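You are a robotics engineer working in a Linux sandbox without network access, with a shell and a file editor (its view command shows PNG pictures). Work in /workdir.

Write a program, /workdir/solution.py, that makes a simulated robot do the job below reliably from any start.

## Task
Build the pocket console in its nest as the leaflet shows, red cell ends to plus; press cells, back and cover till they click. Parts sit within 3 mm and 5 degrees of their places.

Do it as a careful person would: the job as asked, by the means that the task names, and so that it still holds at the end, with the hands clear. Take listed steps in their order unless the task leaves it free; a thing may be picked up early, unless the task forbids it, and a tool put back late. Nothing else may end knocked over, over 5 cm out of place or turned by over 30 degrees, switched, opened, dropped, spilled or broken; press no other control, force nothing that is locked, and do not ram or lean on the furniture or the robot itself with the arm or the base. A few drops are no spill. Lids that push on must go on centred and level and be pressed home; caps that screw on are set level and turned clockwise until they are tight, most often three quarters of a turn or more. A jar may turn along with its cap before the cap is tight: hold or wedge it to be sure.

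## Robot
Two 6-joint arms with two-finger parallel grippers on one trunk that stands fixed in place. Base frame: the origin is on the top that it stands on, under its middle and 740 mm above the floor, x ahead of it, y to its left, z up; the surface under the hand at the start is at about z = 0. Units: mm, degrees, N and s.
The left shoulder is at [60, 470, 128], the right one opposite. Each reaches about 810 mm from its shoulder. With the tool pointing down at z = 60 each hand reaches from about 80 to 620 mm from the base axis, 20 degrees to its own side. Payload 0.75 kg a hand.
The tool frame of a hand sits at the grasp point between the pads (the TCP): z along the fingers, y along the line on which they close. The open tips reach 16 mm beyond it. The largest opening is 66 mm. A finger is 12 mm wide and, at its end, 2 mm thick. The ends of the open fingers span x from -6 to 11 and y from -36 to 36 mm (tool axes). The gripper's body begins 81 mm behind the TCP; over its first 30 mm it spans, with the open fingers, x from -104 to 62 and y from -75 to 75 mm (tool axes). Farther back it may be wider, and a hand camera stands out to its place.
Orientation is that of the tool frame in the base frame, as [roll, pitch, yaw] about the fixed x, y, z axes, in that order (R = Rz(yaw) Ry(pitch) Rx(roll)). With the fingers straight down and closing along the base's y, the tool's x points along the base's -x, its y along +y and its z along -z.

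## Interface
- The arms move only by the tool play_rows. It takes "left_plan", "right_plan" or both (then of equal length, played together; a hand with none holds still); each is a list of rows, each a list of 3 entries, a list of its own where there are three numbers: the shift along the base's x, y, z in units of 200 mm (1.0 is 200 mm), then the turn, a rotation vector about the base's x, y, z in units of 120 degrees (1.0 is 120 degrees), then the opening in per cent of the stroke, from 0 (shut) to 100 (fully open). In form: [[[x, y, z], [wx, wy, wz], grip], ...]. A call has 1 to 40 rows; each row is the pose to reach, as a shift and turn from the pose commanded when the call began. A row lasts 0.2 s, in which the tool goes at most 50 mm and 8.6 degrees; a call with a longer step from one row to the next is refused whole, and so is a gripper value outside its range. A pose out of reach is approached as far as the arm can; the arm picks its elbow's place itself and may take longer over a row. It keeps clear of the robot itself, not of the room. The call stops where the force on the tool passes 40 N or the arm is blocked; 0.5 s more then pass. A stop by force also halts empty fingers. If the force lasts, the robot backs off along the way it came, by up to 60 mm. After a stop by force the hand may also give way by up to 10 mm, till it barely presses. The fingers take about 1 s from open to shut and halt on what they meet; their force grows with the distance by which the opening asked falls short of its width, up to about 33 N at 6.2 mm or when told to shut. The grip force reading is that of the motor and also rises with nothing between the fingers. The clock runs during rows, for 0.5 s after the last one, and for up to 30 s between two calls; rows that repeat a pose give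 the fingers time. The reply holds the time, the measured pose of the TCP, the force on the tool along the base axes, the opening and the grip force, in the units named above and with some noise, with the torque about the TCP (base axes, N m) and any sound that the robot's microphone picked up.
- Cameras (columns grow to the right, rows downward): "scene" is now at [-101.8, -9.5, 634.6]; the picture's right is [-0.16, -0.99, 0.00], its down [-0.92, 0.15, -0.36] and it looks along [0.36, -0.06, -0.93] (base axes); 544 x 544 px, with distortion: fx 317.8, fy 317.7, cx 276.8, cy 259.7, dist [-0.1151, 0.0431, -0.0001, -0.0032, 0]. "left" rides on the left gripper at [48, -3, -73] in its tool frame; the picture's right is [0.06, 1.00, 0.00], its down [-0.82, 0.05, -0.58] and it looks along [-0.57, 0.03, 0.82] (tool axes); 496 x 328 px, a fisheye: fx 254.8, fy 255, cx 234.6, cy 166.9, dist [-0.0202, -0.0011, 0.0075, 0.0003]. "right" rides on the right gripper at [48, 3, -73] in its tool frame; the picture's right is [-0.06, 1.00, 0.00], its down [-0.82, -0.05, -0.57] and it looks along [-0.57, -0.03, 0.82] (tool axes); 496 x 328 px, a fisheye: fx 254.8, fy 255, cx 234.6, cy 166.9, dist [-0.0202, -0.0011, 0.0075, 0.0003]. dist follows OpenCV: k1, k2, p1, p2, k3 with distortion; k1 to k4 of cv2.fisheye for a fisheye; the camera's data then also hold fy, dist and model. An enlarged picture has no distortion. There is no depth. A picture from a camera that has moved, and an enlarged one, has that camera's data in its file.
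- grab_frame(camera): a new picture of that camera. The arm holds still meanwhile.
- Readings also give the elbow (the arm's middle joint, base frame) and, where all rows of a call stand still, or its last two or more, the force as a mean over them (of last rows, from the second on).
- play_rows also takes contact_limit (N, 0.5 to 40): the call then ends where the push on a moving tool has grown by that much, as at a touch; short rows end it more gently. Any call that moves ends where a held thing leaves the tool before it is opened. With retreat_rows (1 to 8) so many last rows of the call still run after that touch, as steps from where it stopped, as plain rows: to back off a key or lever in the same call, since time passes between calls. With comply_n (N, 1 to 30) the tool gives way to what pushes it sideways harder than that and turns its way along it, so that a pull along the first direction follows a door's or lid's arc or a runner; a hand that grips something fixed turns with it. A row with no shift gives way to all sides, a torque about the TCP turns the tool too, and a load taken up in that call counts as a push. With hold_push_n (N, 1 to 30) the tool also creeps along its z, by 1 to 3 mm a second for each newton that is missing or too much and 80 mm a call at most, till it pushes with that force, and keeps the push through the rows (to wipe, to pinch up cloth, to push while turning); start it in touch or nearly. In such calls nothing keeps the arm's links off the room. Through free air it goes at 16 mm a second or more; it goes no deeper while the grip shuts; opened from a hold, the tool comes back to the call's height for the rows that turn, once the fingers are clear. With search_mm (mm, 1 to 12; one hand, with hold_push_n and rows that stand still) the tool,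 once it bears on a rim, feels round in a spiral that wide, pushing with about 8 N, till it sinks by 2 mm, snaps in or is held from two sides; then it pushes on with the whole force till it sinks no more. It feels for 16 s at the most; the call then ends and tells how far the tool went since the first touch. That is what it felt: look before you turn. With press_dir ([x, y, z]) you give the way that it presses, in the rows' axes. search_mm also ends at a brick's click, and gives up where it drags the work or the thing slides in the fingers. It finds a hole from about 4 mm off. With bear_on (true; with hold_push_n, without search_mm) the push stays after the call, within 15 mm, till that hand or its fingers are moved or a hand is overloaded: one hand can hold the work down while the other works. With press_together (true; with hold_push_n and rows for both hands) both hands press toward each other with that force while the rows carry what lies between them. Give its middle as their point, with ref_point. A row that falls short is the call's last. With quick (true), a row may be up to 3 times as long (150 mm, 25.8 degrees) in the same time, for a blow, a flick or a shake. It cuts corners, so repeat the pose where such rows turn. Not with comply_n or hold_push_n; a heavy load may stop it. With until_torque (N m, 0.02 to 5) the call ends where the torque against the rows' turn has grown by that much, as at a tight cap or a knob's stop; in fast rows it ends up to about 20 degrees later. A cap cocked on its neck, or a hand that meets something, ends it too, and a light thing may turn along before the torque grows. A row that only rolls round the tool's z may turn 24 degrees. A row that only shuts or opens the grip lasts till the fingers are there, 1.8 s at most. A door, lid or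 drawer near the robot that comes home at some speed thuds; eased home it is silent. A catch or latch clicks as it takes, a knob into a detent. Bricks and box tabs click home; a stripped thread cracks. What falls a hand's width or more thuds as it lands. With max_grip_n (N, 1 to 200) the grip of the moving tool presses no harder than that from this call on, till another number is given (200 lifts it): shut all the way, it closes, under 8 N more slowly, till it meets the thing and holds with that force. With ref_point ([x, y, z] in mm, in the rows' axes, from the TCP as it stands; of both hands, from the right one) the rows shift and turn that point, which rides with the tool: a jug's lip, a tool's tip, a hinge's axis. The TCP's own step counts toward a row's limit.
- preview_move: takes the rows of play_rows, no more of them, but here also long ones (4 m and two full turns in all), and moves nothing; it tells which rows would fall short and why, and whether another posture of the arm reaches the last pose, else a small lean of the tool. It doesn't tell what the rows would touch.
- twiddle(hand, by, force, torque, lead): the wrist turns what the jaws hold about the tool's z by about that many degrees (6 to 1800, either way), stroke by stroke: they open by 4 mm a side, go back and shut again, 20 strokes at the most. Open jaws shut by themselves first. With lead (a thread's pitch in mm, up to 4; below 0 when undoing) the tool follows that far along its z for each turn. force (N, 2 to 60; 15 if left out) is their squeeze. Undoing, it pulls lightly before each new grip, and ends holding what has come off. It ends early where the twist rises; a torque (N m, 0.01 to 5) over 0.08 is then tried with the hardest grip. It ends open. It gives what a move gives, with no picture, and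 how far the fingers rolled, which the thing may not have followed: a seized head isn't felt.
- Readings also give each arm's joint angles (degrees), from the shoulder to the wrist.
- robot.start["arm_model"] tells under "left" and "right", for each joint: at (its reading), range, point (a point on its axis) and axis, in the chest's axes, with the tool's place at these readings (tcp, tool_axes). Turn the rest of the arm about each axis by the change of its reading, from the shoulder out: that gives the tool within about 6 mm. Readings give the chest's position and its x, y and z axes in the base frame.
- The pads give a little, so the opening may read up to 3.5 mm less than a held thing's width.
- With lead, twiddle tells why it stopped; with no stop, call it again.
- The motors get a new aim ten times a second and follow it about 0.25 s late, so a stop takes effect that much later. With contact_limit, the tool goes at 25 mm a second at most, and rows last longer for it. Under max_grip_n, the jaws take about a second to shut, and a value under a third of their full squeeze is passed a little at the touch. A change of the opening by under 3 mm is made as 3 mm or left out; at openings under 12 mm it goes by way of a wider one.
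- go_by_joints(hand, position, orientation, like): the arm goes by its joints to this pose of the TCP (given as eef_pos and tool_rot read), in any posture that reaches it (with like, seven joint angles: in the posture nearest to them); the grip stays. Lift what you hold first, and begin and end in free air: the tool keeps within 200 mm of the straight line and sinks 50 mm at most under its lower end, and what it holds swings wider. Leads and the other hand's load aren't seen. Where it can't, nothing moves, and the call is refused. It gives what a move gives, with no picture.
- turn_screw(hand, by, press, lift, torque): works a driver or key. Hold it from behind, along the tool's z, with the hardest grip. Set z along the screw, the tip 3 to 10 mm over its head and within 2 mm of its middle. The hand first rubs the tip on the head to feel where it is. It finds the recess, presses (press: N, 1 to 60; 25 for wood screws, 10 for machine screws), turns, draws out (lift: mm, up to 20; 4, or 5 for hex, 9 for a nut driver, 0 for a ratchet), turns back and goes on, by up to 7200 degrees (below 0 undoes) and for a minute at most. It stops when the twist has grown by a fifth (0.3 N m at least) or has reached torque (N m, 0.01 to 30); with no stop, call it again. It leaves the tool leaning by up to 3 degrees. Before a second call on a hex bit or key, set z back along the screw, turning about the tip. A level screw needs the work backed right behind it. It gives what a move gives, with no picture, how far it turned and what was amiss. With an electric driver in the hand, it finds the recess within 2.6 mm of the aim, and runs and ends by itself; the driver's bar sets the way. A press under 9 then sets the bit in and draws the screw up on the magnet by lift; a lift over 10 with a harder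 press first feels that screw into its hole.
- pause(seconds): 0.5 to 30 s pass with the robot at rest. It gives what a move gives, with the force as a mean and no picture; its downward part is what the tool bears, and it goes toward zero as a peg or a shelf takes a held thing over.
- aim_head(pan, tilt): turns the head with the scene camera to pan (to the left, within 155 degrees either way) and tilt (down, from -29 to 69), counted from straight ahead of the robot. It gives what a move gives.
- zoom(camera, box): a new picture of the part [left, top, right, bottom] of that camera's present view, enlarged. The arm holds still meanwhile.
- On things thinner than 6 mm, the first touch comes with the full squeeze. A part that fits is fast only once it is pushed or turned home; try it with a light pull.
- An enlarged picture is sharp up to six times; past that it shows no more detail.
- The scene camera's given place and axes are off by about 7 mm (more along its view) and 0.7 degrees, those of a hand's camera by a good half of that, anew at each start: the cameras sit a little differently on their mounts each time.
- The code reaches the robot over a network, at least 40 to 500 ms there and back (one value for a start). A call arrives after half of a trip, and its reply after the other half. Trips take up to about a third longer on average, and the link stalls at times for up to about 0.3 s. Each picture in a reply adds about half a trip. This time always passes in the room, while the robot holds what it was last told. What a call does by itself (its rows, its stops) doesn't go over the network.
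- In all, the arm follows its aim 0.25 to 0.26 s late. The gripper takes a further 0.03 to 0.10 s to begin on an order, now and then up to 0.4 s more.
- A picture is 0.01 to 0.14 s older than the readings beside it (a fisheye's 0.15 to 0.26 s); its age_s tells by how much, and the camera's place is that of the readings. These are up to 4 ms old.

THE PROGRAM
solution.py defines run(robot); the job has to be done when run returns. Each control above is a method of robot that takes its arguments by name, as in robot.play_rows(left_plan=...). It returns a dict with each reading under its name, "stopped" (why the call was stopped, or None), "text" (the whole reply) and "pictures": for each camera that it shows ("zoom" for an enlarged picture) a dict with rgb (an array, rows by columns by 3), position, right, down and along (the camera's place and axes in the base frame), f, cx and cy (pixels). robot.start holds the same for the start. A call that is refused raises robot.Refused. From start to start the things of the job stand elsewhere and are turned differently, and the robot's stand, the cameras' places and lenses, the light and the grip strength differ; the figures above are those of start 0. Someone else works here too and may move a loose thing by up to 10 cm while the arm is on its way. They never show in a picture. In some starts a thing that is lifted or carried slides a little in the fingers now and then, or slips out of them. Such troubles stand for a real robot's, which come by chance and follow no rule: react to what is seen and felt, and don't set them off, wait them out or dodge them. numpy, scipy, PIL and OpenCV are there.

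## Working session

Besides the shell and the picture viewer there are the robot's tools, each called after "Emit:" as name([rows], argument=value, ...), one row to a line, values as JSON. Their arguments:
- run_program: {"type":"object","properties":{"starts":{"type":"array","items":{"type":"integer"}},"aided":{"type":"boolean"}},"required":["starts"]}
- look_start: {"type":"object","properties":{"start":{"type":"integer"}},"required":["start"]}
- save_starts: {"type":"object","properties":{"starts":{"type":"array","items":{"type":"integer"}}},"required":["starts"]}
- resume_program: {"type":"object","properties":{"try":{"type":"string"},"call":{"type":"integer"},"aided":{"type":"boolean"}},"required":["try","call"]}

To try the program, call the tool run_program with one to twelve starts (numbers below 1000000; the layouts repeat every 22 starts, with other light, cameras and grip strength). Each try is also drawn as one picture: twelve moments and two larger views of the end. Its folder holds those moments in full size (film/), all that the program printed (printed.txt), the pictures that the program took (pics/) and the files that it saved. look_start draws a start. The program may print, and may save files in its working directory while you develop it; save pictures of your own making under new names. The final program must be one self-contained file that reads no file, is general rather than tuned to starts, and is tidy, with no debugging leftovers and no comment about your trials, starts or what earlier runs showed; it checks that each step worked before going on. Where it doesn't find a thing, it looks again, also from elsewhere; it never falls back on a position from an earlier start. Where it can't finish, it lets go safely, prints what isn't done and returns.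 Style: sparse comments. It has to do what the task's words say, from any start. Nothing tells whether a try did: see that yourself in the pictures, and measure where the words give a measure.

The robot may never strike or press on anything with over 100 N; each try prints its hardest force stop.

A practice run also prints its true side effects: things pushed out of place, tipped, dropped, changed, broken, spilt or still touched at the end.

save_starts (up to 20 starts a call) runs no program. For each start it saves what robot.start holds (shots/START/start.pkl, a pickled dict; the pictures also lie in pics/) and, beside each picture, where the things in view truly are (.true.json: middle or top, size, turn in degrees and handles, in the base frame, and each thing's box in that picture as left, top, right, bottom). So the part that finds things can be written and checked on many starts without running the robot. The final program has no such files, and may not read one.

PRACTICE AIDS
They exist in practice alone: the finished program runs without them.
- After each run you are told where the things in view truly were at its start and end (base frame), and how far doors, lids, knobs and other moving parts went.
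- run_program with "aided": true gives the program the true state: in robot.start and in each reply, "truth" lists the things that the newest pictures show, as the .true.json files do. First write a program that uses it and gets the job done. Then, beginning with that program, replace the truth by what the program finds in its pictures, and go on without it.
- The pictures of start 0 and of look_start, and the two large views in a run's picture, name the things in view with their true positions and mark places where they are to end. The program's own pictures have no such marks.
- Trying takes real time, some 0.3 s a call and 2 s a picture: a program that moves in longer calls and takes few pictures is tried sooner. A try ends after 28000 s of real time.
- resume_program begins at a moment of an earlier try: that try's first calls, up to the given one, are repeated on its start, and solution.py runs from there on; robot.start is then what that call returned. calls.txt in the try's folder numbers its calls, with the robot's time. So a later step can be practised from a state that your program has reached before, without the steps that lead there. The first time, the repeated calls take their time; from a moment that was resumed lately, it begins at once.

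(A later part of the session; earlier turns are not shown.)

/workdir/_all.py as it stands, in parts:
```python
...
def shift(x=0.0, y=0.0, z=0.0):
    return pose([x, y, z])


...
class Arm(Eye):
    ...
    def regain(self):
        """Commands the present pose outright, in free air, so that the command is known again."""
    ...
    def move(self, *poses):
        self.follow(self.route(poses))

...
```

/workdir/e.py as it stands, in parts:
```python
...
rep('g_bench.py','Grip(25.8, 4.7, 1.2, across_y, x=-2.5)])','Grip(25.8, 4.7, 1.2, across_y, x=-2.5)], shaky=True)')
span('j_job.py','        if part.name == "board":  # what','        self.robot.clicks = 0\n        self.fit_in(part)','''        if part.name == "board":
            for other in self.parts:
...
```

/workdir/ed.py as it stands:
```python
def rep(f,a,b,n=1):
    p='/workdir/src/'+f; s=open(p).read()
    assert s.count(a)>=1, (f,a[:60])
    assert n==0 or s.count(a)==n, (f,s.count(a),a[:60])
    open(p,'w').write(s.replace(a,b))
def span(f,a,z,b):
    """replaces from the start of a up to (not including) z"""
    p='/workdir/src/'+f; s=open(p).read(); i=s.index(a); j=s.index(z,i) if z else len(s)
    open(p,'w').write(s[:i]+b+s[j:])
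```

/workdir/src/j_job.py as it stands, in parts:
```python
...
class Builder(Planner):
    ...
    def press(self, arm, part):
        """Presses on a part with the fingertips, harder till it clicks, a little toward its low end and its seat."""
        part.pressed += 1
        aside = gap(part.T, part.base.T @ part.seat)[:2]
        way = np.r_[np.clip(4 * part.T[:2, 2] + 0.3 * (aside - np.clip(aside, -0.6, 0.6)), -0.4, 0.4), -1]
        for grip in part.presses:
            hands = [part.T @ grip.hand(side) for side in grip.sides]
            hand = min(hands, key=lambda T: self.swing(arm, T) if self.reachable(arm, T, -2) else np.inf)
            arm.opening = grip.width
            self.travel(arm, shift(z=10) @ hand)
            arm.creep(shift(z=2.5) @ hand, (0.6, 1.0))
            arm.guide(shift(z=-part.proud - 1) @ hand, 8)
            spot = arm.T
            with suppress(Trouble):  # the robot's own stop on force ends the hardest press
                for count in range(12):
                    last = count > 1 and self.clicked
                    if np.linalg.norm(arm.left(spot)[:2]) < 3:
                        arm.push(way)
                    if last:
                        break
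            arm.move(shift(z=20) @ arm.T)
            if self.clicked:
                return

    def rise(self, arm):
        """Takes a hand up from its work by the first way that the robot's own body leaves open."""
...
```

```bash
cd /workdir && python - <<'E'
from ed import *
rep('j_job.py',"""            arm.move(shift(z=20) @ arm.T)
            if self.clicked:
""","""            arm.move(shift(z=20) @ arm.T)
            if arm.lost:
                arm.regain()
            if self.clicked:
""")
E
diff -r snap/f6 src; cat src/h_parts.py src/i_plan.py; awk 'length>120' src/*.py | wc -l
```

```text
diff -r snap/f6/g_bench.py src/g_bench.py
186c186,188
<         for floor, via in [*product((0, 70, 110, 160), ([], [bend], aisle[:1], aisle)), (110, [arm.stand_by])]:
---
>         off_post = [shift(*60 * unit(P[:2, 3])) @ P for P in (arm.T, T)]
>         vias = [], [bend], aisle[:1], aisle, off_post
>         for floor, via in [*product((0, 70, 110, 160), vias), (110, [arm.stand_by])]:
diff -r snap/f6/j_job.py src/j_job.py
198a199,200
>             if arm.lost:
>                 arm.regain()


# ---------------------------------------------------------------- finding and measuring parts

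class Finder(Bench):
    def arm_for(self, part, point):
        own, other = (self.left, self.right) if part.tray is self.boards else (self.right, self.left)
        return own if np.linalg.norm((point - own.base)[:2]) < 595 else other

    def glance(self, arm, point):
        """Checks the hand against the fixture next to a point; tells whether that was made out."""
        fixture = self.nearest(point)
        found = fit([arm.picture()], fixture.shape, fixture.T, self.around(fixture), 2.0, (2, 2, 1.5, 1, 1, 1),
                    centre=apply(inv(fixture.T), point))
        seen = found.score > GOOD - 0.1 and found.count > 40
        if seen:
            self.calibration.observe(arm, fixture, found)
        return seen

    def colours(self, view, part, middle, half, pitch):
        """A view laid out round a point, and how much each spot in it looks like the part."""
        sheet = Sheet(view, self.around(part)(view) + self.clutter(), middle, (half, half), pitch)
        yaws = [0] if part.axis == 2 or part.turns == 4 else np.arange(0, 360 / part.turns, 10)
        return sheet, sheet.merit([(part.shape, shift(*-part.shape.middle))], yaws)[0]

    def spots(self, view, part, middle, half, pitch, count):
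        sheet, merit = self.colours(view, part, middle, half, pitch)
        return [(merit[k], sheet.points[k]) for k in sheet.peaks(merit, part.shape.size + 3, count) if merit[k] > 0.1]

    def candidates(self, part, last):
        """Places where a part may be: near its last, as the head sees the bench, and as the hands do."""
        if last is not None:
            yield last
        origin, seen = part.tray.T[:3, 3] if last is None else last, []
        fixtures = sorted(self.fixtures, key=lambda fixture: np.linalg.norm(fixture.T[:3, 3] - origin))
        self.look_round()
        for fixture in fixtures:
            middle = fixture.T[:3, 3] + [0, 0, 20 if fixture is self.face else 10]
            seen += self.spots(self.head.picture(middle, 185), part, middle, 180, 1.2, 3)
        reach = 130 if last is None else 40
        seen.sort(key=lambda spot: 0.003 * max(0.0, np.linalg.norm(spot[1] - origin) - reach) - spot[0])
        yield from [point for _, point in seen[:5]]
        for fixture, (x, y) in product(fixtures, ((0, 0), (-60, -60), (60, -60), (60, 60), (-60, 60))):
            middle = fixture.T[:3, 3] + [x, y, 10]
            arm = self.arm_for(part, middle)
            with suppress(NoWay):
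                self.take_turn(arm)
                self.view_from(arm, middle, 220, YAWS + (180 if x < 0 else 0), 20)
                yield from [point for _, point in self.spots(arm.picture(), part, middle, 110, 1.0, 1)]

    def study(self, part, point):
        """Looks at a place from several sides, and takes note of the part if it is there."""
        arm, size = self.arm_for(part, point), part.shape.size
        self.take_turn(arm)
        arm.set_opening(66)
        relief = Relief(self.bodies(part), point, part)
        places, chance = relief.places(point)
        views, yaws, votes, distance = [], [], 0, 100 + 2 * size
        for slant in (15, 50, 50):
            order = sorted(YAWS - 70 * part.sought, key=lambda yaw: (
                self.hidden(point, part, arm, vantage(point, distance, yaw, slant)),
                -min([100] + [abs(wrap(yaw - other)) for other in yaws[1:]])))
            yaws.append(self.view_from(arm, point, distance, order, slant))
            self.glance(arm, point)
            half = size + min(size, 14) + 14 if views else 2 * size + 30
            views.append(arm.picture(point, half))
            sheet, merit = self.colours(views[-1], part, point, half, size / 14)
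            votes = votes + sheet.behind(np.maximum(merit, 0), places) * chance
            point = places[votes.argmax()]
            if votes.max() < 0.04:
                return False
        found = recognise(views, relief, point, self.around(part))
        T = found.T
        sunk = self.clearance(apply(T, part.points), [(self.face.shape, self.face.T)]) < -1.5
        if found.score < GOOD - 0.04 or found.count < 80 or sunk:
            return False
        if part.axis == 1:
            T = part.like(T, turn(z=np.degrees(np.arctan2(-T[0, 1], T[1, 1]))))
        part.put(self.nearest(point), self.settled(part, T))
        part.known = True
        return True

    def settled(self, part, T):
        """The pose set right on the ground, if it is nearly so."""
        middle = apply(T, part.shape.middle)
        flat = shift(*middle) @ pose(R=between(T[:3, 2], [0, 0, 1.0])) @ shift(*-middle) @ T
        height = flat[2, 3] - self.level(middle, part)
        return shift(z=-height) @ flat if lean(T) < 3.5 and abs(height) < 0.8 else T

    def locate(self, part):
        last, empty = part.middle if self.ground(part) is not None else None, []
        part.on = None
        for point in self.candidates(part, last):
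            if all(np.linalg.norm((point - other)[:2]) > 12 for other in empty):
                with suppress(Trouble):
                    if self.study(part, point):
                        return
                    empty.append(point)
        part.sought += 1
        raise Trouble(f"the {part.name} was not found")

    def close_up(self, arm, part):
        return arm.picture(part.middle, part.shape.size + 9) if part.shape.size < 50 else arm.picture()

    def measure(self, view, part, spread, prior=None, axes=np.eye(3)):
        """The pose of a part that is about where it is thought to be; None if it is not made out there."""
        def refine(T):
            return fit([view], part.shape, T, around, 1.5, spread, part.T if prior is None else prior, axes)

        around = self.around(part)
        best = refine(part.T)
        if best.score < GOOD + 0.12:
            shifted = slide(view, part.shape, part.T, around(view), 5.0, (-6, 0, 6))[0]
            best = max(best, refine(shifted), key=lambda f: f.score)
        if part.pitch:
            best = max([best] + [refine(best.T @ turn(z=spin)) for spin in (-16, -8, 8, 16)], key=lambda f: f.evidence)
        return part.like(best.T, part.T) if best.score > GOOD - 0.1 and best.count > 15 else None


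# ---------------------------------------------------------------- handling

def cramp(room):
    """A cost that rises as the fingers' room shrinks."""
    return 4.0 / (min(room, 3.0) + 1.2) - 0.95


class Planner(Finder):
    def reachable(self, arm, hand, leeway=10.0, width=66):
        readings = [arm.solve(T) for T in (hand, hand @ shift(z=-25))]
        return all(q is not None and arm.leeway(q, width) > leeway for q in readings)

    def swing(self, arm, hand, width=66):
        """A small cost for a hand that is tilted, turned far, or close to the arm's foot or its upper arm."""
        q = arm.solve(hand)
        return (0.02 * slant(hand) + 0.002 * abs(q[5]) + 0.01 * max(0.0, abs(q[5]) - 140)
                + 0.012 * max(0.0, 16 - arm.leeway(q, width)) ** 2 + 0.03 * max(0.0, q[2] - 158) ** 2)

    def seating(self, arm, part, hold, width):
        """The cost and pose, on its base, of the best way to seat a part that is held so; or None."""
        best, bodies = None, self.bodies(part)
        if abs(hold[0, 3]) > 25 or part.pitch and abs(np.degrees(np.arcsin(hold[0, 2])) - part.pitch) > 7:
            return None
        for spin in np.arange(0, 360, 15 if part.axis == 2 else 360 / part.turns):
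            seat = part.seat @ turn(z=spin)
            hand = shift(z=0.5 + part.drop) @ part.base.T @ seat @ inv(hold)
            if slant(hand) < 29 and self.reachable(arm, hand):
                tight, wide = (self.room_for(hand, round(width) + spare, bodies) for spare in (3, 7))
                cost = self.swing(arm, hand) + cramp(max(tight, -1)) + 0.3 * cramp(max(wide, -0.5))
                if tight > -0.3 and (best is None or cost < best[0]):
                    best = cost, seat
        return best

    def floor_room(self, part, tray):
        """A function that tells how much room a part would have at a spot on a tray's floor."""
        raised = [(shape, T) for shape, T in self.bodies(part)[2:] if shape is not tray.shape]
        raised.append((Shape([solid for solid in tray.shape.solids if solid.middle[2] > 4]), tray.T))
        rings = np.vstack([circle(0, 0, r, 4 + int(r)) for r in np.arange(part.shape.size + 1, 0, -4)])
        patch = np.c_[rings, np.full(len(rings), 3.0)]
        return lambda spot: self.clearance(patch + spot, raised, 8.0)

    def ledges(self, tray, room):
        """Points on the upper edges of a tray's walls and stands with free floor before them, and the way to it."""
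        found, bounds = [], tray.shape.solids[0].high[:, :2].max(0)
        for solid in tray.shape.solids:
            if 9 < solid.high[0, 2] < 11:
                for a, b in zip(solid.high, np.roll(solid.high, -1, 0)):
                    out, count = unit(np.cross(b - a, [0, 0, 1])), int(np.linalg.norm(b - a) / 15)
                    out *= np.sign(out @ (a - solid.middle))
                    for point in np.linspace(a, b, 2 * count + 1)[1::2]:
                        floor = np.r_[(point + 14 * out)[:2], 4]
                        if np.all(np.abs(floor[:2]) < bounds) and room(apply(tray.T, floor)) > 2:
                            found.append((apply(tray.T, point), tray.T[:3, :3] @ out))
        return found

    def propped(self, R, point, out):
        """The speaker's pose, on its side, with the magnet's end on a ledge; let go of, it topples onto its face."""
        R = turn(z=np.degrees(np.arctan2(-out[1], -out[0]) - np.arctan2(R[1, 2], R[0, 2]))) @ R
        axis = R[:3, 2]
        end = 8 * axis + 6 * unit(axis * axis[2] - [0, 0, 1])
        return shift(*point - 1.7 * out - end + [0, 0, 1.7 * max(0.0, axis[2])]) @ R

    def resting(self, arm, part, hold, width):
        """The pose in which to let go of a held part on the hand's tray so that it ends most upright; or None."""
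        bodies, tray = self.bodies(part), arm.tray
        if part.home is not None and part.tray is tray:
            home = part.like(tray.T @ part.home, part.T)
            if slant(home @ inv(hold)) < 50 and self.reachable(arm, home @ inv(hold)):
                return home
        room = self.floor_room(part, tray)
        spots = sorted(apply(tray.T, lattice([0, 0, 4.0], (72, 72), 6.0).reshape(-1, 3)),
                       key=lambda spot: 0.02 * np.linalg.norm(spot - tray.T[:3, 3] - [20, 40, 0]) - room(spot))[:3]
        lacking = rotvec(pose(R=between(hold[:3, 2], [0, 0, -1.0])))
        for allowed in (50, 44, 38, 30, 20, 10, 0):
            R = DOWN @ pose(R=rot(unit(lacking) * min(np.linalg.norm(lacking), allowed)) @ hold[:3, :3])
            if part.name == "speaker" and 62 < lean(R) < 125:
                poses = [self.propped(R, *ledge) for ledge in self.ledges(tray, room)]
            else:
                low = [*apply(R, part.shape.middle)[:2], apply(R, part.points)[:, 2].min()]
                poses = [shift(*spot) @ turn(z=yaw) @ shift(*np.negative(low)) @ R for spot in spots for yaw in YAWS]
            options = []
            for T in poses:
                hand = T @ inv(hold)
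                if self.reachable(arm, hand):
                    gaps = self.room_for(hand, round(width) + 4, bodies)
                    if gaps > 0.3:
                        options.append((self.swing(arm, hand) + cramp(gaps), T))
            if options:
                return min(options, key=lambda option: option[0])[1]
        return None

    def prospect(self, arm, part, hold, width):
        """What a hold will cost once the part is lifted, and whether the part has to be laid down again."""
        seating = self.seating(arm, part, hold, width)
        if seating or lean(part.T) < 60:
            return (seating[0], False) if seating else (0.0, True)
        rest = self.resting(arm, part, hold, width)
        tilt = 180 if rest is None else lean(rest)
        return 0.06 * tilt + 2 * (tilt > 33), True

    def grasps(self, part):
        """Ways to take hold of a part, by the least that they can cost; askew or off the middle is a last resort."""
        options = []
        variants = [(1.5 * bool(skew or aside) + 0.05 * abs(skew) + 0.3 * abs(aside), turn(z=skew) @ shift(aside))
                    for skew in (0, -12, 12, -24, 24) for aside in (0, -2.5, 2.5)]
        for rank, grip in enumerate(part.grips):
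            for pitch in grip.pitches():
                fingers = apply(grip.hand(grip.sides[0], pitch), hand_points(grip.width + 1.0)[0])
                if part.shape.clearance(fingers, 1.0) < 0:
                    continue
                amiss = abs(pitch - part.pitch)
                detours = ((amiss > (5 if part.pitch else 27)) + 0.6 * (abs(pitch) > 62) + 0.6 * (abs(pitch) > 92)
                           + grip.endwise + (grip.centre[1] != 0))
                for side in grip.sides:
                    local = grip.hand(side, pitch)
                    tilt = slant(part.T @ local)
                    if tilt < 52:
                        least = 0.3 * rank + 0.03 * amiss + 0.02 * tilt + 4 * detours
                        options += [(least + extra, detours, grip, side, pitch, local @ V) for extra, V in variants]
        return sorted(options, key=lambda option: option[0])

    def choose_grasp(self, arm, part):
        """The grip, the hand's pose on the part and the opening that serve best."""
        bodies, prospects, best = self.bodies(part), {}, None
        for least, detours, grip, side, pitch, local in self.grasps(part):
            if best and least + 0.4 > best[0]:
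                break
            hand, width = part.T @ local, round(grip.width)
            if not self.reachable(arm, hand, -2, arm.opening):
                continue
            room, spare = max((self.room_for(hand, width + spare, bodies) * spare / 8, spare) for spare in (8, 4))
            if room < -0.8 or part.shape.clearance(apply(local, hand_points(width + spare)[0]), 1.0) < 1:
                continue
            key = grip, pitch, side if part.axis != 2 else 0
            if key not in prospects:
                prospects[key] = self.prospect(arm, part, inv(grip.hand(side, pitch)), grip.width)
            later, detour = prospects[key]
            cost = least + self.swing(arm, hand, arm.opening) - 0.02 * slant(hand) + cramp(room)
            cost += later + 4 * (detour and not detours) + 8 * (room < -0.3)
            cost += 3 * self.hidden(part.middle, part, arm, hand @ shift(z=-24))
            cost += sum(np.linalg.norm(gap(hand, other)) < 20 for other in part.misses)
            if (best is None or cost < best[0]) and self.way(arm, hand @ shift(z=-24), hand):
                best = cost, grip, local, width + spare
        if best is None:
            raise Trouble(f"there is no way to take hold of the {part.name}")
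        return best[1:]
0
```

```bash
cd /workdir && cat src/a_geom.py src/b_kin.py src/c_cam.py; grep -n "#" src/d_*.py src/e_*.py
```

```text
"""Builds the pocket console in its nest, part by part in the leaflet's order.

Solid models of the kit are fitted to the cameras' pictures, which both places the things and calibrates the arms.
Each part is found, gripped, measured in the hand, lowered into its seat, pressed if it has to click, and inspected.
"""

from contextlib import suppress
from functools import lru_cache
from itertools import product

import cv2
import numpy as np
from scipy import ndimage
from scipy.linalg import block_diag
from scipy.spatial.distance import cdist
from scipy.spatial.transform import Rotation


# ---------------------------------------------------------------- geometry

def rot(vector_deg):
    return cv2.Rodrigues(np.radians(np.asarray(vector_deg, float)))[0]


def rotvec(R):
    return np.degrees(Rotation.from_matrix(R[:3, :3]).as_rotvec())


def pose(p=(0, 0, 0), R=None):
    T = np.eye(4)
    T[:3, 3] = p
    if R is not None:
        T[:3, :3] = R
    return T


def turn(x=0.0, y=0.0, z=0.0):
    return pose(R=rot([x, y, z]))


def shift(x=0.0, y=0.0, z=0.0):
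    return pose([x, y, z])


def inv(T):
    return pose(-T[:3, :3].T @ T[:3, 3], T[:3, :3].T)


def apply(T, points):
    return np.asarray(points, float) @ T[:3, :3].T + T[:3, 3]


def unit(v):
    v = np.asarray(v, float)
    return v / np.maximum(np.linalg.norm(v, axis=-1, keepdims=True), 1e-12)


def wrap(angle, period=360.0):
    return (angle + period / 2) % period - period / 2


def heading(T):
    return np.degrees(np.arctan2(T[1, 0] - T[0, 1], T[0, 0] + T[1, 1]))


def lean(T):
    return np.degrees(np.arccos(np.clip(T[2, 2], -1, 1)))


def slant(hand):
    return 180 - lean(hand)


def between(a, b):
    axis = np.cross(a, b)
    return rot(unit(axis) * np.degrees(np.arctan2(np.linalg.norm(axis), np.dot(a, b))))


def blend(A, B, s):
    return pose(A[:3, 3] + s * (B[:3, 3] - A[:3, 3]), rot(s * rotvec(B[:3, :3] @ A[:3, :3].T)) @ A[:3, :3])


def gap(A, B):
    return np.concatenate([B[:3, 3] - A[:3, 3], rotvec(B[:3, :3] @ A[:3, :3].T)])


def nudge(T, d):
    return pose(T[:3, 3] + d[:3], rot(d[3:]) @ T[:3, :3])


DOWN, UP = turn(y=180), np.array([0, 0, 1.0])


class Chain:
    """The six moving joints of one arm, in the base frame."""

    def __init__(self, model, chest):
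        live = [i for i, (low, high) in enumerate(model["range"]) if high > low]
        self.live = live
        self.at = np.array(model["at"])[live]
        self.range = np.array(model["range"])[live]
        self.point = apply(chest, np.array(model["point"])[live])
        self.axis = unit(np.array(model["axis"])[live] @ chest[:3, :3].T)
        axes = Rotation.from_matrix(np.array(model["tool_axes"]).T).as_matrix()
        self.tool = chest @ pose(model["tcp"], axes)

    def forward(self, q):
        T, points, axes = np.eye(4), [], []
        for point, axis, angle in zip(self.point, self.axis, q - self.at):
            points.append(apply(T, point))
            axes.append(T[:3, :3] @ axis)
            R = rot(axis * angle)
            T = T @ pose(point - R @ point, R)
        T = T @ self.tool
        axes = np.array(axes)
        jacobian = np.vstack([np.radians(np.cross(axes, T[:3, 3] - points)).T, axes.T])
        return T, jacobian

    def fk(self, q):
        return self.forward(q)[0]

    def ik(self, T, q):
        q = np.array(q, float)
        for _ in range(60):
            now, jacobian = self.forward(q)
            step = np.linalg.lstsq(jacobian, gap(now, T), rcond=1e-5)[0]
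            size = np.abs(step).max()
            q += step * min(1.0, 15.0 / max(size, 1e-9))
            if size < 1e-4:
                break
        return q


# ---------------------------------------------------------------- pictures

class View:
    """A picture with its lens; T is the camera's pose in the frame that is worked in."""

    def __init__(self, data):
        self.rgb = np.asarray(data["rgb"])
        self.f = np.array([data["f"], data.get("fy", data["f"])], float)
        self.c = np.array([data["cx"], data["cy"]], float)
        self.k = np.asarray(data["dist"], float) if "dist" in data else None
        self.fisheye = data.get("model") == "fisheye"
        u, _, v = np.linalg.svd(np.array([data["right"], data["down"], data["along"]], float).T)
        self.T = pose(data["position"], u @ v)
        self.size, self.slopes = np.array(self.rgb.shape[1::-1]), {}

    def pixel(self, local):
        xy = local[..., :2] / np.maximum(local[..., 2:], 1e-3)
        if self.k is not None:
            k, r2 = self.k, np.sum(xy ** 2, -1, keepdims=True) + 1e-12
            if self.fisheye:
                a = np.arctan(np.sqrt(r2))
                xy = xy / np.sqrt(r2) * a * (1 + k[0] * a ** 2 + k[1] * a ** 4 + k[2] * a ** 6 + k[3] * a ** 8)
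            else:
                cross = 2 * xy[..., :1] * xy[..., 1:]
                xy = xy * (1 + k[0] * r2 + k[1] * r2 ** 2) + cross * k[[2, 3]] + (r2 + 2 * xy ** 2) * k[[3, 2]]
        return xy * self.f + self.c

    def project(self, points):
        return self.pixel(apply(inv(self.T), points))

    def rays(self, pixels):
        xy = (np.asarray(pixels, float) - self.c) / self.f
        if self.k is not None:
            flat = xy.reshape(-1, 1, 2)
            undo = cv2.fisheye.undistortPoints if self.fisheye else cv2.undistortPoints
            xy = undo(flat, np.eye(3), self.k).reshape(xy.shape)
        return unit(np.concatenate([xy, np.ones_like(xy[..., :1])], -1)) @ self.T[:3, :3].T

    def inside(self, pixels, margin=0):
        return np.all((pixels >= margin) & (pixels <= self.size - 1 - margin), -1)

    def gradients(self, blur):
        """Colour gradients at a blur, evened out over enlargement and shade."""
        blur = max(blur, np.clip(self.f[0] / 900, 0.9, 2.0))
        if blur not in self.slopes:
            smooth = cv2.GaussianBlur(self.rgb.astype(np.float32), (0, 0), blur)
            gain = blur / 0.9 * np.clip(100 / (smooth.mean(2, keepdims=True) + 1), 1, 3) ** 0.5
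            self.slopes[blur] = [cv2.Sobel(smooth, -1, 1 - k, k) / 8 * gain.astype(np.float32) for k in (0, 1)]
        return self.slopes[blur]
src/d_shape.py:3:# ---------------------------------------------------------------- solid models
src/d_shape.py:124:# ---------------------------------------------------------------- fitting models to edges
src/d_tint.py:3:# ---------------------------------------------------------------- finding things by colour
src/e_models.py:3:# ---------------------------------------------------------------- the kit
src/e_models.py:4:# Frames: x away from the robot, y to its left, z up, each part as it lies in the finished console.
src/e_models.py:183:                 block(50, 190, 450, 590, 0, 45)])  # room for the leaflet and the heaps of cloth, from the nest
src/e_pose.py:3:# ---------------------------------------------------------------- how a loose part lies
```

```bash
cd /workdir && mkdir -p snap/f7 && cp src/*.py snap/f7/ && cat src/*.py > solution.py && python -c "import solution" && python -m pyflakes solution.py 2>/dev/null; grep -n "open(\|pickle\|print(" solution.py; wc -l solution.py
```

```text
2225:        print(f"Stopped because {trouble}. Not fitted: {', '.join(part.name for part in todo)}.")
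2226 solution.py
```

Emit:
run_program(starts=[222,223,224,225,226,227,228,229,230,231,232,233])

```text
start 222: the program ran to its end; ended at 1684 s after 1218 calls; force stops 0; side effects: none; picture: runs/051_start222/film.png
truly, at the start (base frame, mm): screen module middle [192.0, -219.0, 14.0], turned -90.0 degrees; small speaker middle [44.0, -255.0, 9.0], turned -2.0 degrees; cross keycap middle [139.0, -193.0, 13.0], turned -163.0 degrees; round orange keycap middle [59.0, -189.0, 10.0], turned 93.0 degrees; round teal keycap middle [103.0, -349.0, 10.0], turned 98.0 degrees; shoulder keycap middle [90.0, -231.0, 15.0], turned -90.0 degrees; shoulder keycap middle [90.0, -295.0, 15.0], turned -90.0 degrees; round contact pad middle [194.0, -325.0, 13.0], turned -90.0 degrees; oval contact pad middle [138.0, -323.0, 13.0], turned -90.0 degrees; console main board middle [160.0, 186.0, 20.0], turned -92.0 degrees; small cell middle [100.0, 142.0, 14.0], turned -92.0 degrees; small cell middle [68.0, 143.0, 14.0], turned -92.0 degrees; console back middle [234.0, 183.0, 12.0], turned -92.0 degrees; battery cover middle [88.0, 234.0, 15.0], turned -92.0 degrees; yellow cloth middle [290.0, 486.0, 16.0], its own corners [[265.0, 555.0, 1.0], [214.0, 472.0, 1.0], [344.0, 367.0, 1.0], [384.0, 545.0, 1.0]], 34% lying open; key tray middle [140.0, -265.0, 15.0], turned -90.0 degrees
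truly, at the end (base frame, mm): console back middle [169.0, -29.0, 40.0], turned -90.0 degrees; battery cover middle [169.0, -29.0, 50.0], turned -90.0 degrees; key tray middle [140.0, -265.0, 15.0], turned -90.0 degrees; board tray middle [158.0, 186.0, 15.0], turned -92.0 degrees; yellow cloth middle [290.0, 486.0, 16.0], its own corners [[265.0, 555.0, 1.0], [214.0, 472.0, 1.0], [344.0, 367.0, 1.0], [384.0, 545.0, 1.0]], 34% lying open; orange t-shirt middle [298.0, -530.0, 30.0], its own corners (two of the hem, then the upper outer ends) [[221.0, -510.0, 2.0], [288.0, -559.0, 5.0], [286.0, -616.0, 1.0], [243.0, -441.0, 1.0]], the middle of its top edge [396.0, -555.0, 9.0], 18% lying open; console face middle [169.0, -29.0, 29.0], turned -90.0 degrees; assembly nest middle [170.0, -30.0, 13.0], turned -90.0 degrees; teal handheld middle [220.0, 660.0, 9.0], turned 0.0 degrees; pocket console leaflet middle [430.0, -2.0, 133.0], turned -82.0 degrees

start 223: the program ran to its end; ended at 2297 s after 1483 calls; force stops 0; side effects: none; picture: runs/051_start223/film.png
truly, at the start (base frame, mm): screen module middle [195.0, -216.0, 14.0], turned -89.0 degrees; small speaker middle [110.0, -347.0, 8.0], turned 47.0 degrees; cross keycap middle [199.0, -276.0, 16.0], turned -89.0 degrees; round orange keycap middle [85.0, -186.0, 10.0], turned 4.0 degrees; round teal keycap middle [190.0, -160.0, 6.0], turned -10.0 degrees; shoulder keycap middle [93.0, -231.0, 15.0], turned -89.0 degrees; shoulder keycap middle [95.0, -295.0, 15.0], turned -89.0 degrees; round contact pad middle [200.0, -322.0, 13.0], turned -89.0 degrees; oval contact pad middle [144.0, -321.0, 13.0], turned -89.0 degrees; console main board middle [158.0, 196.0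, 20.0], turned -83.0 degrees; small cell middle [107.0, 143.0, 14.0], turned -83.0 degrees; small cell middle [75.0, 139.0, 14.0], turned -83.0 degrees; console back middle [232.0, 206.0, 12.0], turned -83.0 degrees; battery cover middle [79.0, 232.0, 15.0], turned -83.0 degrees; pocket console leaflet middle [430.0, 23.0, 133.0], turned -85.0 degrees; console face middle [170.0, -30.0, 29.0], turned -90.0 degrees
truly, at the end (base frame, mm): console back middle [170.0, -29.0, 40.0], turned -90.0 degrees; battery cover middle [170.0, -29.0, 50.0], turned -90.0 degrees; key tray middle [144.0, -263.0, 15.0], turned -89.0 degrees; board tray middle [156.0, 196.0, 15.0], turned -83.0 degrees; yellow cloth middle [289.0, 487.0, 16.0], its own corners [[265.0, 555.0, 1.0], [214.0, 472.0, 1.0], [344.0, 367.0, 1.0], [384.0, 545.0, 1.0]], 34% lying open; orange t-shirt middle [299.0, -530.0, 30.0], its own corners (two of the hem, then the upper outer ends) [[221.0, -509.0, 2.0], [288.0, -559.0, 5.0], [286.0, -615.0, 1.0], [243.0, -441.0, 1.0]], the middle of its top edge [396.0, -555.0, 9.0], 18% lying open; console face middle [170.0, -29.0, 29.0], turned -90.0 degrees; assembly nest middle [170.0, -30.0, 13.0], turned -90.0 degrees; teal handheld middle [220.0, 660.0, 9.0], turned 0.0 degrees; pocket console leaflet middle [430.0, 23.0, 133.0], turned -85.0 degrees; brown mailer right inner wall middle [76.0, 719.0, 2.0], turned to 0.0 degrees (shut 90.0, open 0.0)
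truly, parts that move: brown mailer right inner wall turns from 90 (shut) to 0 (open) degrees: 0 at the start, 0 to 0 on the way, 0 at the end

start 224: the program ran to its end; ended at 1781 s after 1326 calls; force stops 0; side effects: none; picture: runs/051_start224/film.png
truly, at the start (base frame, mm): screen module middle [192.0, -219.0, 14.0], turned -90.0 degrees; small speaker middle [58.0, -172.0, 14.0], turned 23.0 degrees; cross keycap middle [98.0, -162.0, 10.0], turned -178.0 degrees; round orange keycap middle [239.0, -180.0, 6.0], turned 92.0 degrees; round teal keycap middle [195.0, -297.0, 10.0], turned 91.0 degrees; shoulder keycap middle [90.0, -231.0, 15.0], turned -90.0 degrees; shoulder keycap middle [90.0, -295.0, 15.0], turned -90.0 degrees; round contact pad middle [194.0, -325.0, 13.0], turned -90.0 degrees; oval contact pad middle [138.0, -323.0, 13.0], turned -90.0 degrees; console main board middle [140.0, 185.0, 20.0], turned -93.0 degrees; small cell middle [80.0, 143.0, 14.0], turned -93.0 degrees; small cell middle [48.0, 145.0, 14.0], turned -93.0 degrees; console back middle [214.0, 181.0, 12.0], turned -93.0 degrees; battery cover middle [69.0, 236.0, 15.0], turned -93.0 degrees; pocket console leaflet middle [430.0, 20.0, 133.0], turned -87.0 degrees; console face middle [170.0, -30.0, 29.0], turned -90.0 degrees
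truly, at the end (base frame, mm): console back middle [170.0, -29.0, 40.0], turned -90.0 degrees; battery cover middle [170.0, -29.0, 50.0], turned -90.0 degrees; key tray middle [140.0, -265.0, 15.0], turned -90.0 degrees; board tray middle [138.0, 186.0, 15.0], turned -93.0 degrees; yellow cloth middle [289.0, 487.0, 16.0], its own corners [[265.0, 555.0, 1.0], [214.0, 472.0, 1.0], [344.0, 367.0, 1.0], [384.0, 545.0, 1.0]], 34% lying open; orange t-shirt middle [299.0, -530.0, 30.0], its own corners (two of the hem, then the upper outer ends) [[221.0, -509.0, 2.0], [288.0, -559.0, 5.0], [286.0, -615.0, 1.0], [243.0, -441.0, 1.0]], the middle of its top edge [396.0, -555.0, 9.0], 18% lying open; console face middle [170.0, -29.0, 29.0], turned -90.0 degrees; assembly nest middle [170.0, -30.0, 13.0], turned -90.0 degrees; teal handheld middle [220.0, 660.0, 9.0], turned 0.0 degrees; pocket console leaflet middle [430.0, 20.0, 133.0], turned -87.0 degrees

start 225: the program ran to its end; ended at 1657 s after 1377 calls; force stops 0; side effects: none; picture: runs/051_start225/film.png
truly, at the start (base frame, mm): screen module middle [189.0, -221.0, 14.0], turned -90.0 degrees; small speaker middle [170.0, -167.0, 9.0], turned -175.0 degrees; cross keycap middle [191.0, -281.0, 16.0], turned -90.0 degrees; round orange keycap middle [224.0, -163.0, 6.0], turned 91.0 degrees; round teal keycap middle [70.0, -345.0, 10.0], turned -14.0 degrees; shoulder keycap middle [86.0, -233.0, 15.0], turned -90.0 degrees; shoulder keycap middle [86.0, -297.0, 15.0], turned -90.0 degrees; round contact pad middle [191.0, -327.0, 13.0], turned -90.0 degrees; oval contact pad middle [135.0, -325.0, 13.0], turned -90.0 degrees; console main board middle [157.0, 199.0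, 20.0], turned -90.0 degrees; small cell middle [99.0, 152.0, 14.0], turned -90.0 degrees; small cell middle [67.0, 152.0, 14.0], turned -90.0 degrees; console back middle [231.0, 199.0, 12.0], turned -90.0 degrees; battery cover middle [82.0, 244.0, 15.0], turned -90.0 degrees; pocket console leaflet middle [430.0, -27.0, 133.0], turned -87.0 degrees; console face middle [170.0, -30.0, 29.0], turned -90.0 degrees
truly, at the end (base frame, mm): console back middle [170.0, -30.0, 42.0], turned -90.0 degrees; battery cover middle [170.0, -30.0, 51.0], turned -90.0 degrees; key tray middle [137.0, -267.0, 15.0], turned -90.0 degrees; board tray middle [155.0, 199.0, 15.0], turned -90.0 degrees; yellow cloth middle [289.0, 487.0, 16.0], its own corners [[265.0, 555.0, 1.0], [214.0, 472.0, 1.0], [344.0, 367.0, 1.0], [384.0, 545.0, 1.0]], 34% lying open; orange t-shirt middle [299.0, -530.0, 30.0], its own corners (two of the hem, then the upper outer ends) [[221.0, -509.0, 2.0], [288.0, -559.0, 5.0], [286.0, -615.0, 1.0], [243.0, -441.0, 1.0]], the middle of its top edge [396.0, -555.0, 9.0], 18% lying open; console face middle [170.0, -29.0, 29.0], turned -90.0 degrees; assembly nest middle [170.0, -30.0, 13.0], turned -90.0 degrees; teal handheld middle [220.0, 660.0, 9.0], turned 0.0 degrees; pocket console leaflet middle [430.0, -27.0, 133.0], turned -87.0 degrees

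start 226: the program ran to its end; ended at 1785 s after 1324 calls; force stops 0; side effects: none; picture: runs/051_start226/film.png
truly, at the start (base frame, mm): screen module middle [192.0, -219.0, 14.0], turned -90.0 degrees; small speaker middle [61.0, -190.0, 11.0], turned -177.0 degrees; cross keycap middle [194.0, -279.0, 16.0], turned -90.0 degrees; round orange keycap middle [121.0, -217.0, 10.0], turned 68.0 degrees; round teal keycap middle [69.0, -335.0, 10.0], turned 149.0 degrees; shoulder keycap middle [90.0, -231.0, 15.0], turned -90.0 degrees; shoulder keycap middle [90.0, -295.0, 15.0], turned -90.0 degrees; round contact pad middle [194.0, -325.0, 13.0], turned -90.0 degrees; oval contact pad middle [138.0, -323.0, 13.0], turned -90.0 degrees; console main board middle [147.0, 196.0, 20.0], turned -81.0 degrees; small cell middle [97.0, 142.0, 14.0], turned -81.0 degrees; small cell middle [66.0, 137.0, 14.0], turned -81.0 degrees; console back middle [220.0, 208.0, 12.0], turned -81.0 degrees; battery cover middle [67.0, 230.0, 15.0], turned -81.0 degrees; yellow cloth middle [289.0, 487.0, 16.0], its own corners [[265.0, 555.0, 1.0], [214.0, 472.0, 1.0], [344.0, 367.0, 1.0], [384.0, 545.0, 1.0]], 34% lying open; pocket console leaflet middle [433.0, -83.0, 133.0], turned -81.0 degrees
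truly, at the end (base frame, mm): console back middle [170.0, -29.0, 40.0], turned -90.0 degrees; battery cover middle [170.0, -29.0, 50.0], turned -90.0 degrees; key tray middle [140.0, -265.0, 15.0], turned -90.0 degrees; board tray middle [145.0, 196.0, 15.0], turned -81.0 degrees; yellow cloth middle [289.0, 487.0, 16.0], its own corners [[265.0, 555.0, 1.0], [214.0, 472.0, 1.0], [344.0, 367.0, 1.0], [384.0, 545.0, 1.0]], 34% lying open; orange t-shirt middle [299.0, -530.0, 30.0], its own corners (two of the hem, then the upper outer ends) [[221.0, -509.0, 2.0], [288.0, -559.0, 5.0], [286.0, -615.0, 1.0], [243.0, -441.0, 1.0]], the middle of its top edge [396.0, -555.0, 9.0], 18% lying open; console face middle [170.0, -29.0, 29.0], turned -90.0 degrees; pocket console leaflet middle [433.0, -83.0, 133.0], turned -81.0 degrees; assembly nest middle [170.0, -30.0, 13.0], turned -90.0 degrees; teal handheld middle [220.0, 660.0, 9.0], turned 0.0 degrees

start 227: the program ran to its end; ended at 1632 s after 1281 calls; force stops 0; side effects: none; picture: runs/051_start227/film.png
truly, at the start (base frame, mm): screen module middle [192.0, -219.0, 14.0], turned -90.0 degrees; small speaker middle [111.0, -178.0, 12.0], turned 36.0 degrees; cross keycap middle [57.0, -213.0, 14.0], turned 53.0 degrees; round orange keycap middle [239.0, -187.0, 6.0], turned -69.0 degrees; round teal keycap middle [65.0, -290.0, 10.0], turned -79.0 degrees; shoulder keycap middle [90.0, -231.0, 15.0], turned -90.0 degrees; shoulder keycap middle [90.0, -295.0, 15.0], turned -90.0 degrees; round contact pad middle [194.0, -325.0, 13.0], turned -90.0 degrees; oval contact pad middle [138.0, -323.0, 13.0], turned -90.0 degrees; console main board middle [151.0, 212.0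, 20.0], turned -107.0 degrees; small cell middle [82.0, 185.0, 14.0], turned -107.0 degrees; small cell middle [52.0, 195.0, 14.0], turned -107.0 degrees; console back middle [227.0, 172.0, 12.0], turned 78.0 degrees; battery cover middle [94.0, 278.0, 15.0], turned -107.0 degrees; pocket console leaflet middle [426.0, -77.0, 133.0], turned -92.0 degrees; console face middle [170.0, -30.0, 29.0], turned -90.0 degrees
truly, at the end (base frame, mm): console back middle [170.0, -29.0, 40.0], turned -90.0 degrees; battery cover middle [170.0, -29.0, 50.0], turned -90.0 degrees; key tray middle [140.0, -265.0, 15.0], turned -90.0 degrees; board tray middle [149.0, 213.0, 15.0], turned -107.0 degrees; yellow cloth middle [289.0, 487.0, 16.0], its own corners [[265.0, 555.0, 1.0], [214.0, 472.0, 1.0], [344.0, 367.0, 1.0], [384.0, 545.0, 1.0]], 34% lying open; orange t-shirt middle [299.0, -530.0, 30.0], its own corners (two of the hem, then the upper outer ends) [[221.0, -509.0, 2.0], [288.0, -559.0, 5.0], [286.0, -615.0, 1.0], [243.0, -441.0, 1.0]], the middle of its top edge [396.0, -555.0, 9.0], 18% lying open; console face middle [170.0, -29.0, 29.0], turned -90.0 degrees; pocket console leaflet middle [426.0, -77.0, 133.0], turned -92.0 degrees; assembly nest middle [170.0, -30.0, 13.0], turned -90.0 degrees; teal handheld middle [220.0, 660.0, 9.0], turned 0.0 degrees

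start 228: the program ran to its end; ended at 1258 s after 1217 calls; force stops 0; side effects: none; picture: runs/051_start228/film.png
truly, at the start (base frame, mm): screen module middle [190.0, -220.0, 14.0], turned -91.0 degrees; small speaker middle [125.0, -177.0, 12.0], turned -76.0 degrees; cross keycap middle [121.0, -273.0, 10.0], turned -162.0 degrees; round teal keycap middle [61.0, -305.0, 10.0], turned -154.0 degrees; shoulder keycap middle [88.0, -230.0, 15.0], turned -91.0 degrees; shoulder keycap middle [87.0, -294.0, 15.0], turned -91.0 degrees; round contact pad middle [191.0, -326.0, 13.0], turned -91.0 degrees; oval contact pad middle [135.0, -323.0, 13.0], turned -91.0 degrees; console main board middle [137.0, 198.0, 20.0], turned -85.0 degrees; small cell middle [83.0, 146.0, 14.0], turned -85.0 degrees; small cell middle [51.0, 143.0, 14.0], turned -85.0 degrees; console back middle [210.0, 205.0, 12.0], turned -85.0 degrees; battery cover middle [59.0, 237.0, 15.0], turned -85.0 degrees; yellow cloth middle [290.0, 486.0, 16.0], its own corners [[265.0, 555.0, 1.0], [214.0, 472.0, 1.0], [344.0, 367.0, 1.0], [384.0, 545.0, 1.0]], 34% lying open; orange t-shirt middle [298.0, -530.0, 30.0], its own corners (two of the hem, then the upper outer ends) [[221.0, -510.0, 2.0], [288.0, -559.0, 5.0], [286.0, -616.0, 1.0], [243.0, -441.0, 1.0]], the middle of its top edge [396.0, -555.0, 9.0], 18% lying open; key tray middle [138.0, -265.0, 15.0], turned -91.0 degrees
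truly, at the end (base frame, mm): console back middle [170.0, -30.0, 40.0], turned -90.0 degrees; battery cover middle [170.0, -30.0, 50.0], turned -90.0 degrees; key tray middle [138.0, -265.0, 15.0], turned -91.0 degrees; board tray middle [135.0, 198.0, 15.0], turned -85.0 degrees; yellow cloth middle [290.0, 486.0, 16.0], its own corners [[265.0, 555.0, 1.0], [214.0, 472.0, 1.0], [344.0, 367.0, 1.0], [384.0, 545.0, 1.0]], 34% lying open; orange t-shirt middle [298.0, -530.0, 30.0], its own corners (two of the hem, then the upper outer ends) [[221.0, -510.0, 2.0], [288.0, -559.0, 5.0], [286.0, -616.0, 1.0], [243.0, -441.0, 1.0]], the middle of its top edge [396.0, -555.0, 9.0], 18% lying open; pocket console leaflet middle [417.0, -77.0, 133.0], turned -81.0 degrees; console face middle [170.0, -30.0, 29.0], turned -90.0 degrees; assembly nest middle [170.0, -30.0, 13.0], turned -90.0 degrees; teal handheld middle [220.0, 660.0, 9.0], turned 0.0 degrees

start 229: the program ran to its end; ended at 1543 s after 1205 calls; force stops 2, the hardest at 42 N; side effects: none; picture: runs/051_start229/film.png
truly, at the start (base frame, mm): screen module middle [192.0, -219.0, 14.0], turned -90.0 degrees; small speaker middle [132.0, -366.0, 9.0], turned -117.0 degrees; cross keycap middle [194.0, -279.0, 16.0], turned -90.0 degrees; round orange keycap middle [52.0, -204.0, 16.0], turned 30.0 degrees; round teal keycap middle [123.0, -224.0, 10.0], turned 88.0 degrees; shoulder keycap middle [90.0, -231.0, 15.0], turned -90.0 degrees; shoulder keycap middle [90.0, -295.0, 15.0], turned -90.0 degrees; round contact pad middle [194.0, -325.0, 13.0], turned -90.0 degrees; oval contact pad middle [138.0, -323.0, 13.0], turned -90.0 degrees; console main board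 middle [132.0, 227.0, 20.0], turned -91.0 degrees; small cell middle [73.0, 182.0, 14.0], turned -91.0 degrees; small cell middle [41.0, 182.0, 14.0], turned -91.0 degrees; console back middle [206.0, 226.0, 12.0], turned -91.0 degrees; battery cover middle [58.0, 274.0, 15.0], turned -91.0 degrees; yellow cloth middle [290.0, 486.0, 16.0], its own corners [[265.0, 555.0, 1.0], [214.0, 472.0, 1.0], [344.0, 367.0, 1.0], [384.0, 545.0, 1.0]], 34% lying open; pocket console leaflet middle [430.0, -29.0, 133.0], turned -97.0 degrees
truly, at the end (base frame, mm): 
Stopped because the right arm was stopped: stopped in row 2 (right hand): the force on the tool passed its limit at 40 N (the readings are from after the stop); the commanded pose is now the measured one. Not fitted: speaker, screen, teal key, orange key, cross key, left shoulder key, right shoulder key, oval pad, round pad, board, far cell, near cell, back, cover.

start 230: the program ran to its end; ended at 1772 s after 1558 calls; force stops 0; side effects: none; picture: runs/051_start230/film.png
truly, at the start (base frame, mm): screen module middle [192.0, -219.0, 14.0], turned -90.0 degrees; small speaker middle [187.0, -275.0, 14.0], turned 29.0 degrees; cross keycap middle [141.0, -163.0, 11.0], turned 146.0 degrees; round orange keycap middle [74.0, -335.0, 10.0], turned 165.0 degrees; round teal keycap middle [72.0, -197.0, 10.0], turned 69.0 degrees; shoulder keycap middle [90.0, -231.0, 15.0], turned -90.0 degrees; shoulder keycap middle [90.0, -295.0, 15.0], turned -90.0 degrees; round contact pad middle [194.0, -325.0, 13.0], turned -90.0 degrees; oval contact pad middle [138.0, -323.0, 13.0], turned -90.0 degrees; console main board middle [138.0, 216.0, 20.0], turned -68.0 degrees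; small cell middle [101.0, 152.0, 14.0], turned -68.0 degrees; small cell middle [72.0, 140.0, 14.0], turned -68.0 degrees; console back middle [207.0, 243.0, 12.0], turned -68.0 degrees; battery cover middle [52.0, 231.0, 15.0], turned -68.0 degrees; yellow cloth middle [290.0, 486.0, 16.0], its own corners [[265.0, 555.0, 1.0], [214.0, 472.0, 1.0], [344.0, 367.0, 1.0], [384.0, 545.0, 1.0]], 34% lying open; teal handheld middle [220.0, 660.0, 9.0], turned 0.0 degrees
truly, at the end (base frame, mm): console back middle [170.0, -30.0, 40.0], turned -90.0 degrees; battery cover middle [170.0, -30.0, 50.0], turned -91.0 degrees; key tray middle [140.0, -265.0, 15.0], turned -90.0 degrees; board tray middle [137.0, 215.0, 15.0], turned -68.0 degrees; yellow cloth middle [290.0, 486.0, 16.0], its own corners [[265.0, 555.0, 1.0], [214.0, 472.0, 1.0], [344.0, 367.0, 1.0], [384.0, 545.0, 1.0]], 34% lying open; orange t-shirt middle [298.0, -530.0, 30.0], its own corners (two of the hem, then the upper outer ends) [[221.0, -510.0, 2.0], [288.0, -559.0, 5.0], [286.0, -616.0, 1.0], [243.0, -441.0, 1.0]], the middle of its top edge [396.0, -555.0, 9.0], 18% lying open; console face middle [170.0, -30.0, 29.0], turned -90.0 degrees; pocket console leaflet middle [430.0, -92.0, 133.0], turned -93.0 degrees; assembly nest middle [170.0, -30.0, 13.0], turned -90.0 degrees; teal handheld middle [220.0, 660.0, 9.0], turned 0.0 degrees

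start 231: the program ran to its end; ended at 1989 s after 1428 calls; force stops 0; side effects: none; picture: runs/051_start231/film.png
truly, at the start (base frame, mm): screen module middle [192.0, -169.0, 14.0], turned -90.0 degrees; small speaker middle [43.0, -121.0, 9.0], turned 129.0 degrees; cross keycap middle [92.0, -317.0, 11.0], turned -175.0 degrees; round orange keycap middle [77.0, -130.0, 10.0], turned -18.0 degrees; round teal keycap middle [58.0, -207.0, 10.0], turned 64.0 degrees; shoulder keycap middle [90.0, -181.0, 15.0], turned -90.0 degrees; shoulder keycap middle [90.0, -245.0, 15.0], turned -90.0 degrees; round contact pad middle [194.0, -275.0, 13.0], turned -90.0 degrees; oval contact pad middle [138.0, -273.0, 13.0], turned -90.0 degrees; console main board middle [145.0, 248.0, 20.0], turned -95.0 degrees; small cell middle [83.0, 207.0, 14.0], turned -95.0 degrees; small cell middle [52.0, 210.0, 14.0], turned -95.0 degrees; console back middle [219.0, 242.0, 12.0], turned -95.0 degrees; battery cover middle [75.0, 300.0, 15.0], turned -95.0 degrees; pocket console leaflet middle [414.0, -60.0, 133.0], turned -92.0 degrees; console face middle [170.0, 20.0, 29.0], turned -90.0 degrees
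truly, at the end (base frame, mm): console back middle [170.0, 20.0, 40.0], turned -90.0 degrees; battery cover middle [170.0, 20.0, 50.0], turned -90.0 degrees; board tray middle [143.0, 248.0, 15.0], turned -95.0 degrees; key tray middle [140.0, -215.0, 15.0], turned -90.0 degrees; orange t-shirt middle [298.0, -480.0, 30.0], its own corners (two of the hem, then the upper outer ends) [[221.0, -460.0, 2.0], [288.0, -509.0, 5.0], [286.0, -566.0, 1.0], [243.0, -391.0, 1.0]], the middle of its top edge [396.0, -505.0, 9.0], 18% lying open; yellow cloth middle [290.0, 536.0, 16.0], its own corners [[265.0, 605.0, 1.0], [214.0, 522.0, 1.0], [344.0, 417.0, 1.0], [384.0, 595.0, 1.0]], 34% lying open; pocket console leaflet middle [414.0, -60.0, 133.0], turned -92.0 degrees; console face middle [170.0, 20.0, 29.0], turned -90.0 degrees; assembly nest middle [170.0, 20.0, 13.0], turned -90.0 degrees; teal handheld middle [220.0, 710.0, 9.0], turned 0.0 degrees

start 232: the program ran to its end; ended at 1584 s after 1528 calls; force stops 0; side effects: none; picture: runs/051_start232/film.png
truly, at the start (base frame, mm): screen module middle [192.0, -219.0, 14.0], turned -90.0 degrees; small speaker middle [62.0, -339.0, 11.0], turned -168.0 degrees; cross keycap middle [128.0, -251.0, 14.0], turned -112.0 degrees; round orange keycap middle [206.0, -181.0, 10.0], turned -90.0 degrees; round teal keycap middle [69.0, -164.0, 6.0], turned -104.0 degrees; shoulder keycap middle [90.0, -231.0, 15.0], turned -90.0 degrees; shoulder keycap middle [90.0, -295.0, 15.0], turned -90.0 degrees; round contact pad middle [194.0, -325.0, 13.0], turned -90.0 degrees; oval contact pad middle [138.0, -323.0, 13.0], turned -90.0 degrees; console main board middle [160.0, 216.0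, 20.0], turned -101.0 degrees; small cell middle [95.0, 181.0, 14.0], turned -101.0 degrees; small cell middle [63.0, 187.0, 14.0], turned -101.0 degrees; console back middle [233.0, 202.0, 12.0], turned -101.0 degrees; battery cover middle [96.0, 274.0, 15.0], turned -101.0 degrees; pocket console leaflet middle [415.0, -142.0, 133.0], turned -77.0 degrees; console face middle [170.0, -30.0, 29.0], turned -90.0 degrees
truly, at the end (base frame, mm): console back middle [169.0, -29.0, 40.0], turned -90.0 degrees; battery cover middle [169.0, -29.0, 50.0], turned -90.0 degrees; key tray middle [140.0, -267.0, 15.0], turned -89.0 degrees; board tray middle [158.0, 216.0, 15.0], turned -101.0 degrees; yellow cloth middle [290.0, 486.0, 16.0], its own corners [[265.0, 555.0, 1.0], [214.0, 472.0, 1.0], [344.0, 367.0, 1.0], [384.0, 545.0, 1.0]], 34% lying open; orange t-shirt middle [298.0, -530.0, 30.0], its own corners (two of the hem, then the upper outer ends) [[221.0, -510.0, 2.0], [288.0, -559.0, 5.0], [286.0, -616.0, 1.0], [243.0, -441.0, 1.0]], the middle of its top edge [396.0, -555.0, 9.0], 18% lying open; pocket console leaflet middle [415.0, -142.0, 133.0], turned -77.0 degrees; console face middle [169.0, -29.0, 29.0], turned -90.0 degrees; assembly nest middle [170.0, -30.0, 13.0], turned -90.0 degrees; teal handheld middle [220.0, 660.0, 9.0], turned 0.0 degrees

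start 233: the program ran to its end; ended at 1555 s after 1297 calls; force stops 0; side effects: none; picture: runs/051_start233/film.png
truly, at the start (base frame, mm): screen module middle [178.0, -218.0, 14.0], turned -87.0 degrees; small speaker middle [52.0, -194.0, 8.0], turned 113.0 degrees; cross keycap middle [111.0, -179.0, 14.0], turned 145.0 degrees; round orange keycap middle [125.0, -249.0, 16.0], turned -87.0 degrees; round teal keycap middle [181.0, -297.0, 10.0], turned 2.0 degrees; shoulder keycap middle [76.0, -235.0, 15.0], turned -87.0 degrees; shoulder keycap middle [80.0, -299.0, 15.0], turned -87.0 degrees; round contact pad middle [186.0, -323.0, 13.0], turned -87.0 degrees; oval contact pad middle [130.0, -324.0, 13.0], turned -87.0 degrees; console main board middle [151.0, 210.0, 20.0], turned -111.0 degrees; small cell middle [80.0, 189.0, 14.0], turned -111.0 degrees; small cell middle [50.0, 200.0, 14.0], turned -111.0 degrees; console back middle [220.0, 184.0, 12.0], turned -111.0 degrees; battery cover middle [98.0, 280.0, 15.0], turned -111.0 degrees; pocket console leaflet middle [426.0, -29.0, 133.0], turned -93.0 degrees; console face middle [170.0, -30.0, 29.0], turned -90.0 degrees
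truly, at the end (base frame, mm): console back middle [170.0, -30.0, 40.0], turned -90.0 degrees; battery cover middle [170.0, -30.0, 50.0], turned -90.0 degrees; key tray middle [128.0, -266.0, 15.0], turned -87.0 degrees; board tray middle [149.0, 211.0, 15.0], turned -111.0 degrees; yellow cloth middle [290.0, 486.0, 16.0], its own corners [[265.0, 555.0, 1.0], [214.0, 472.0, 1.0], [344.0, 367.0, 1.0], [384.0, 545.0, 1.0]], 34% lying open; orange t-shirt middle [298.0, -530.0, 30.0], its own corners (two of the hem, then the upper outer ends) [[221.0, -510.0, 2.0], [288.0, -559.0, 5.0], [286.0, -616.0, 1.0], [243.0, -441.0, 1.0]], the middle of its top edge [396.0, -555.0, 9.0], 18% lying open; console face middle [170.0, -30.0, 29.0], turned -90.0 degrees; assembly nest middle [170.0, -30.0, 13.0], turned -90.0 degrees; teal handheld middle [220.0, 660.0, 9.0], turned 0.0 degrees; pocket console leaflet middle [426.0, -29.0, 133.0], turned -93.0 degrees
```

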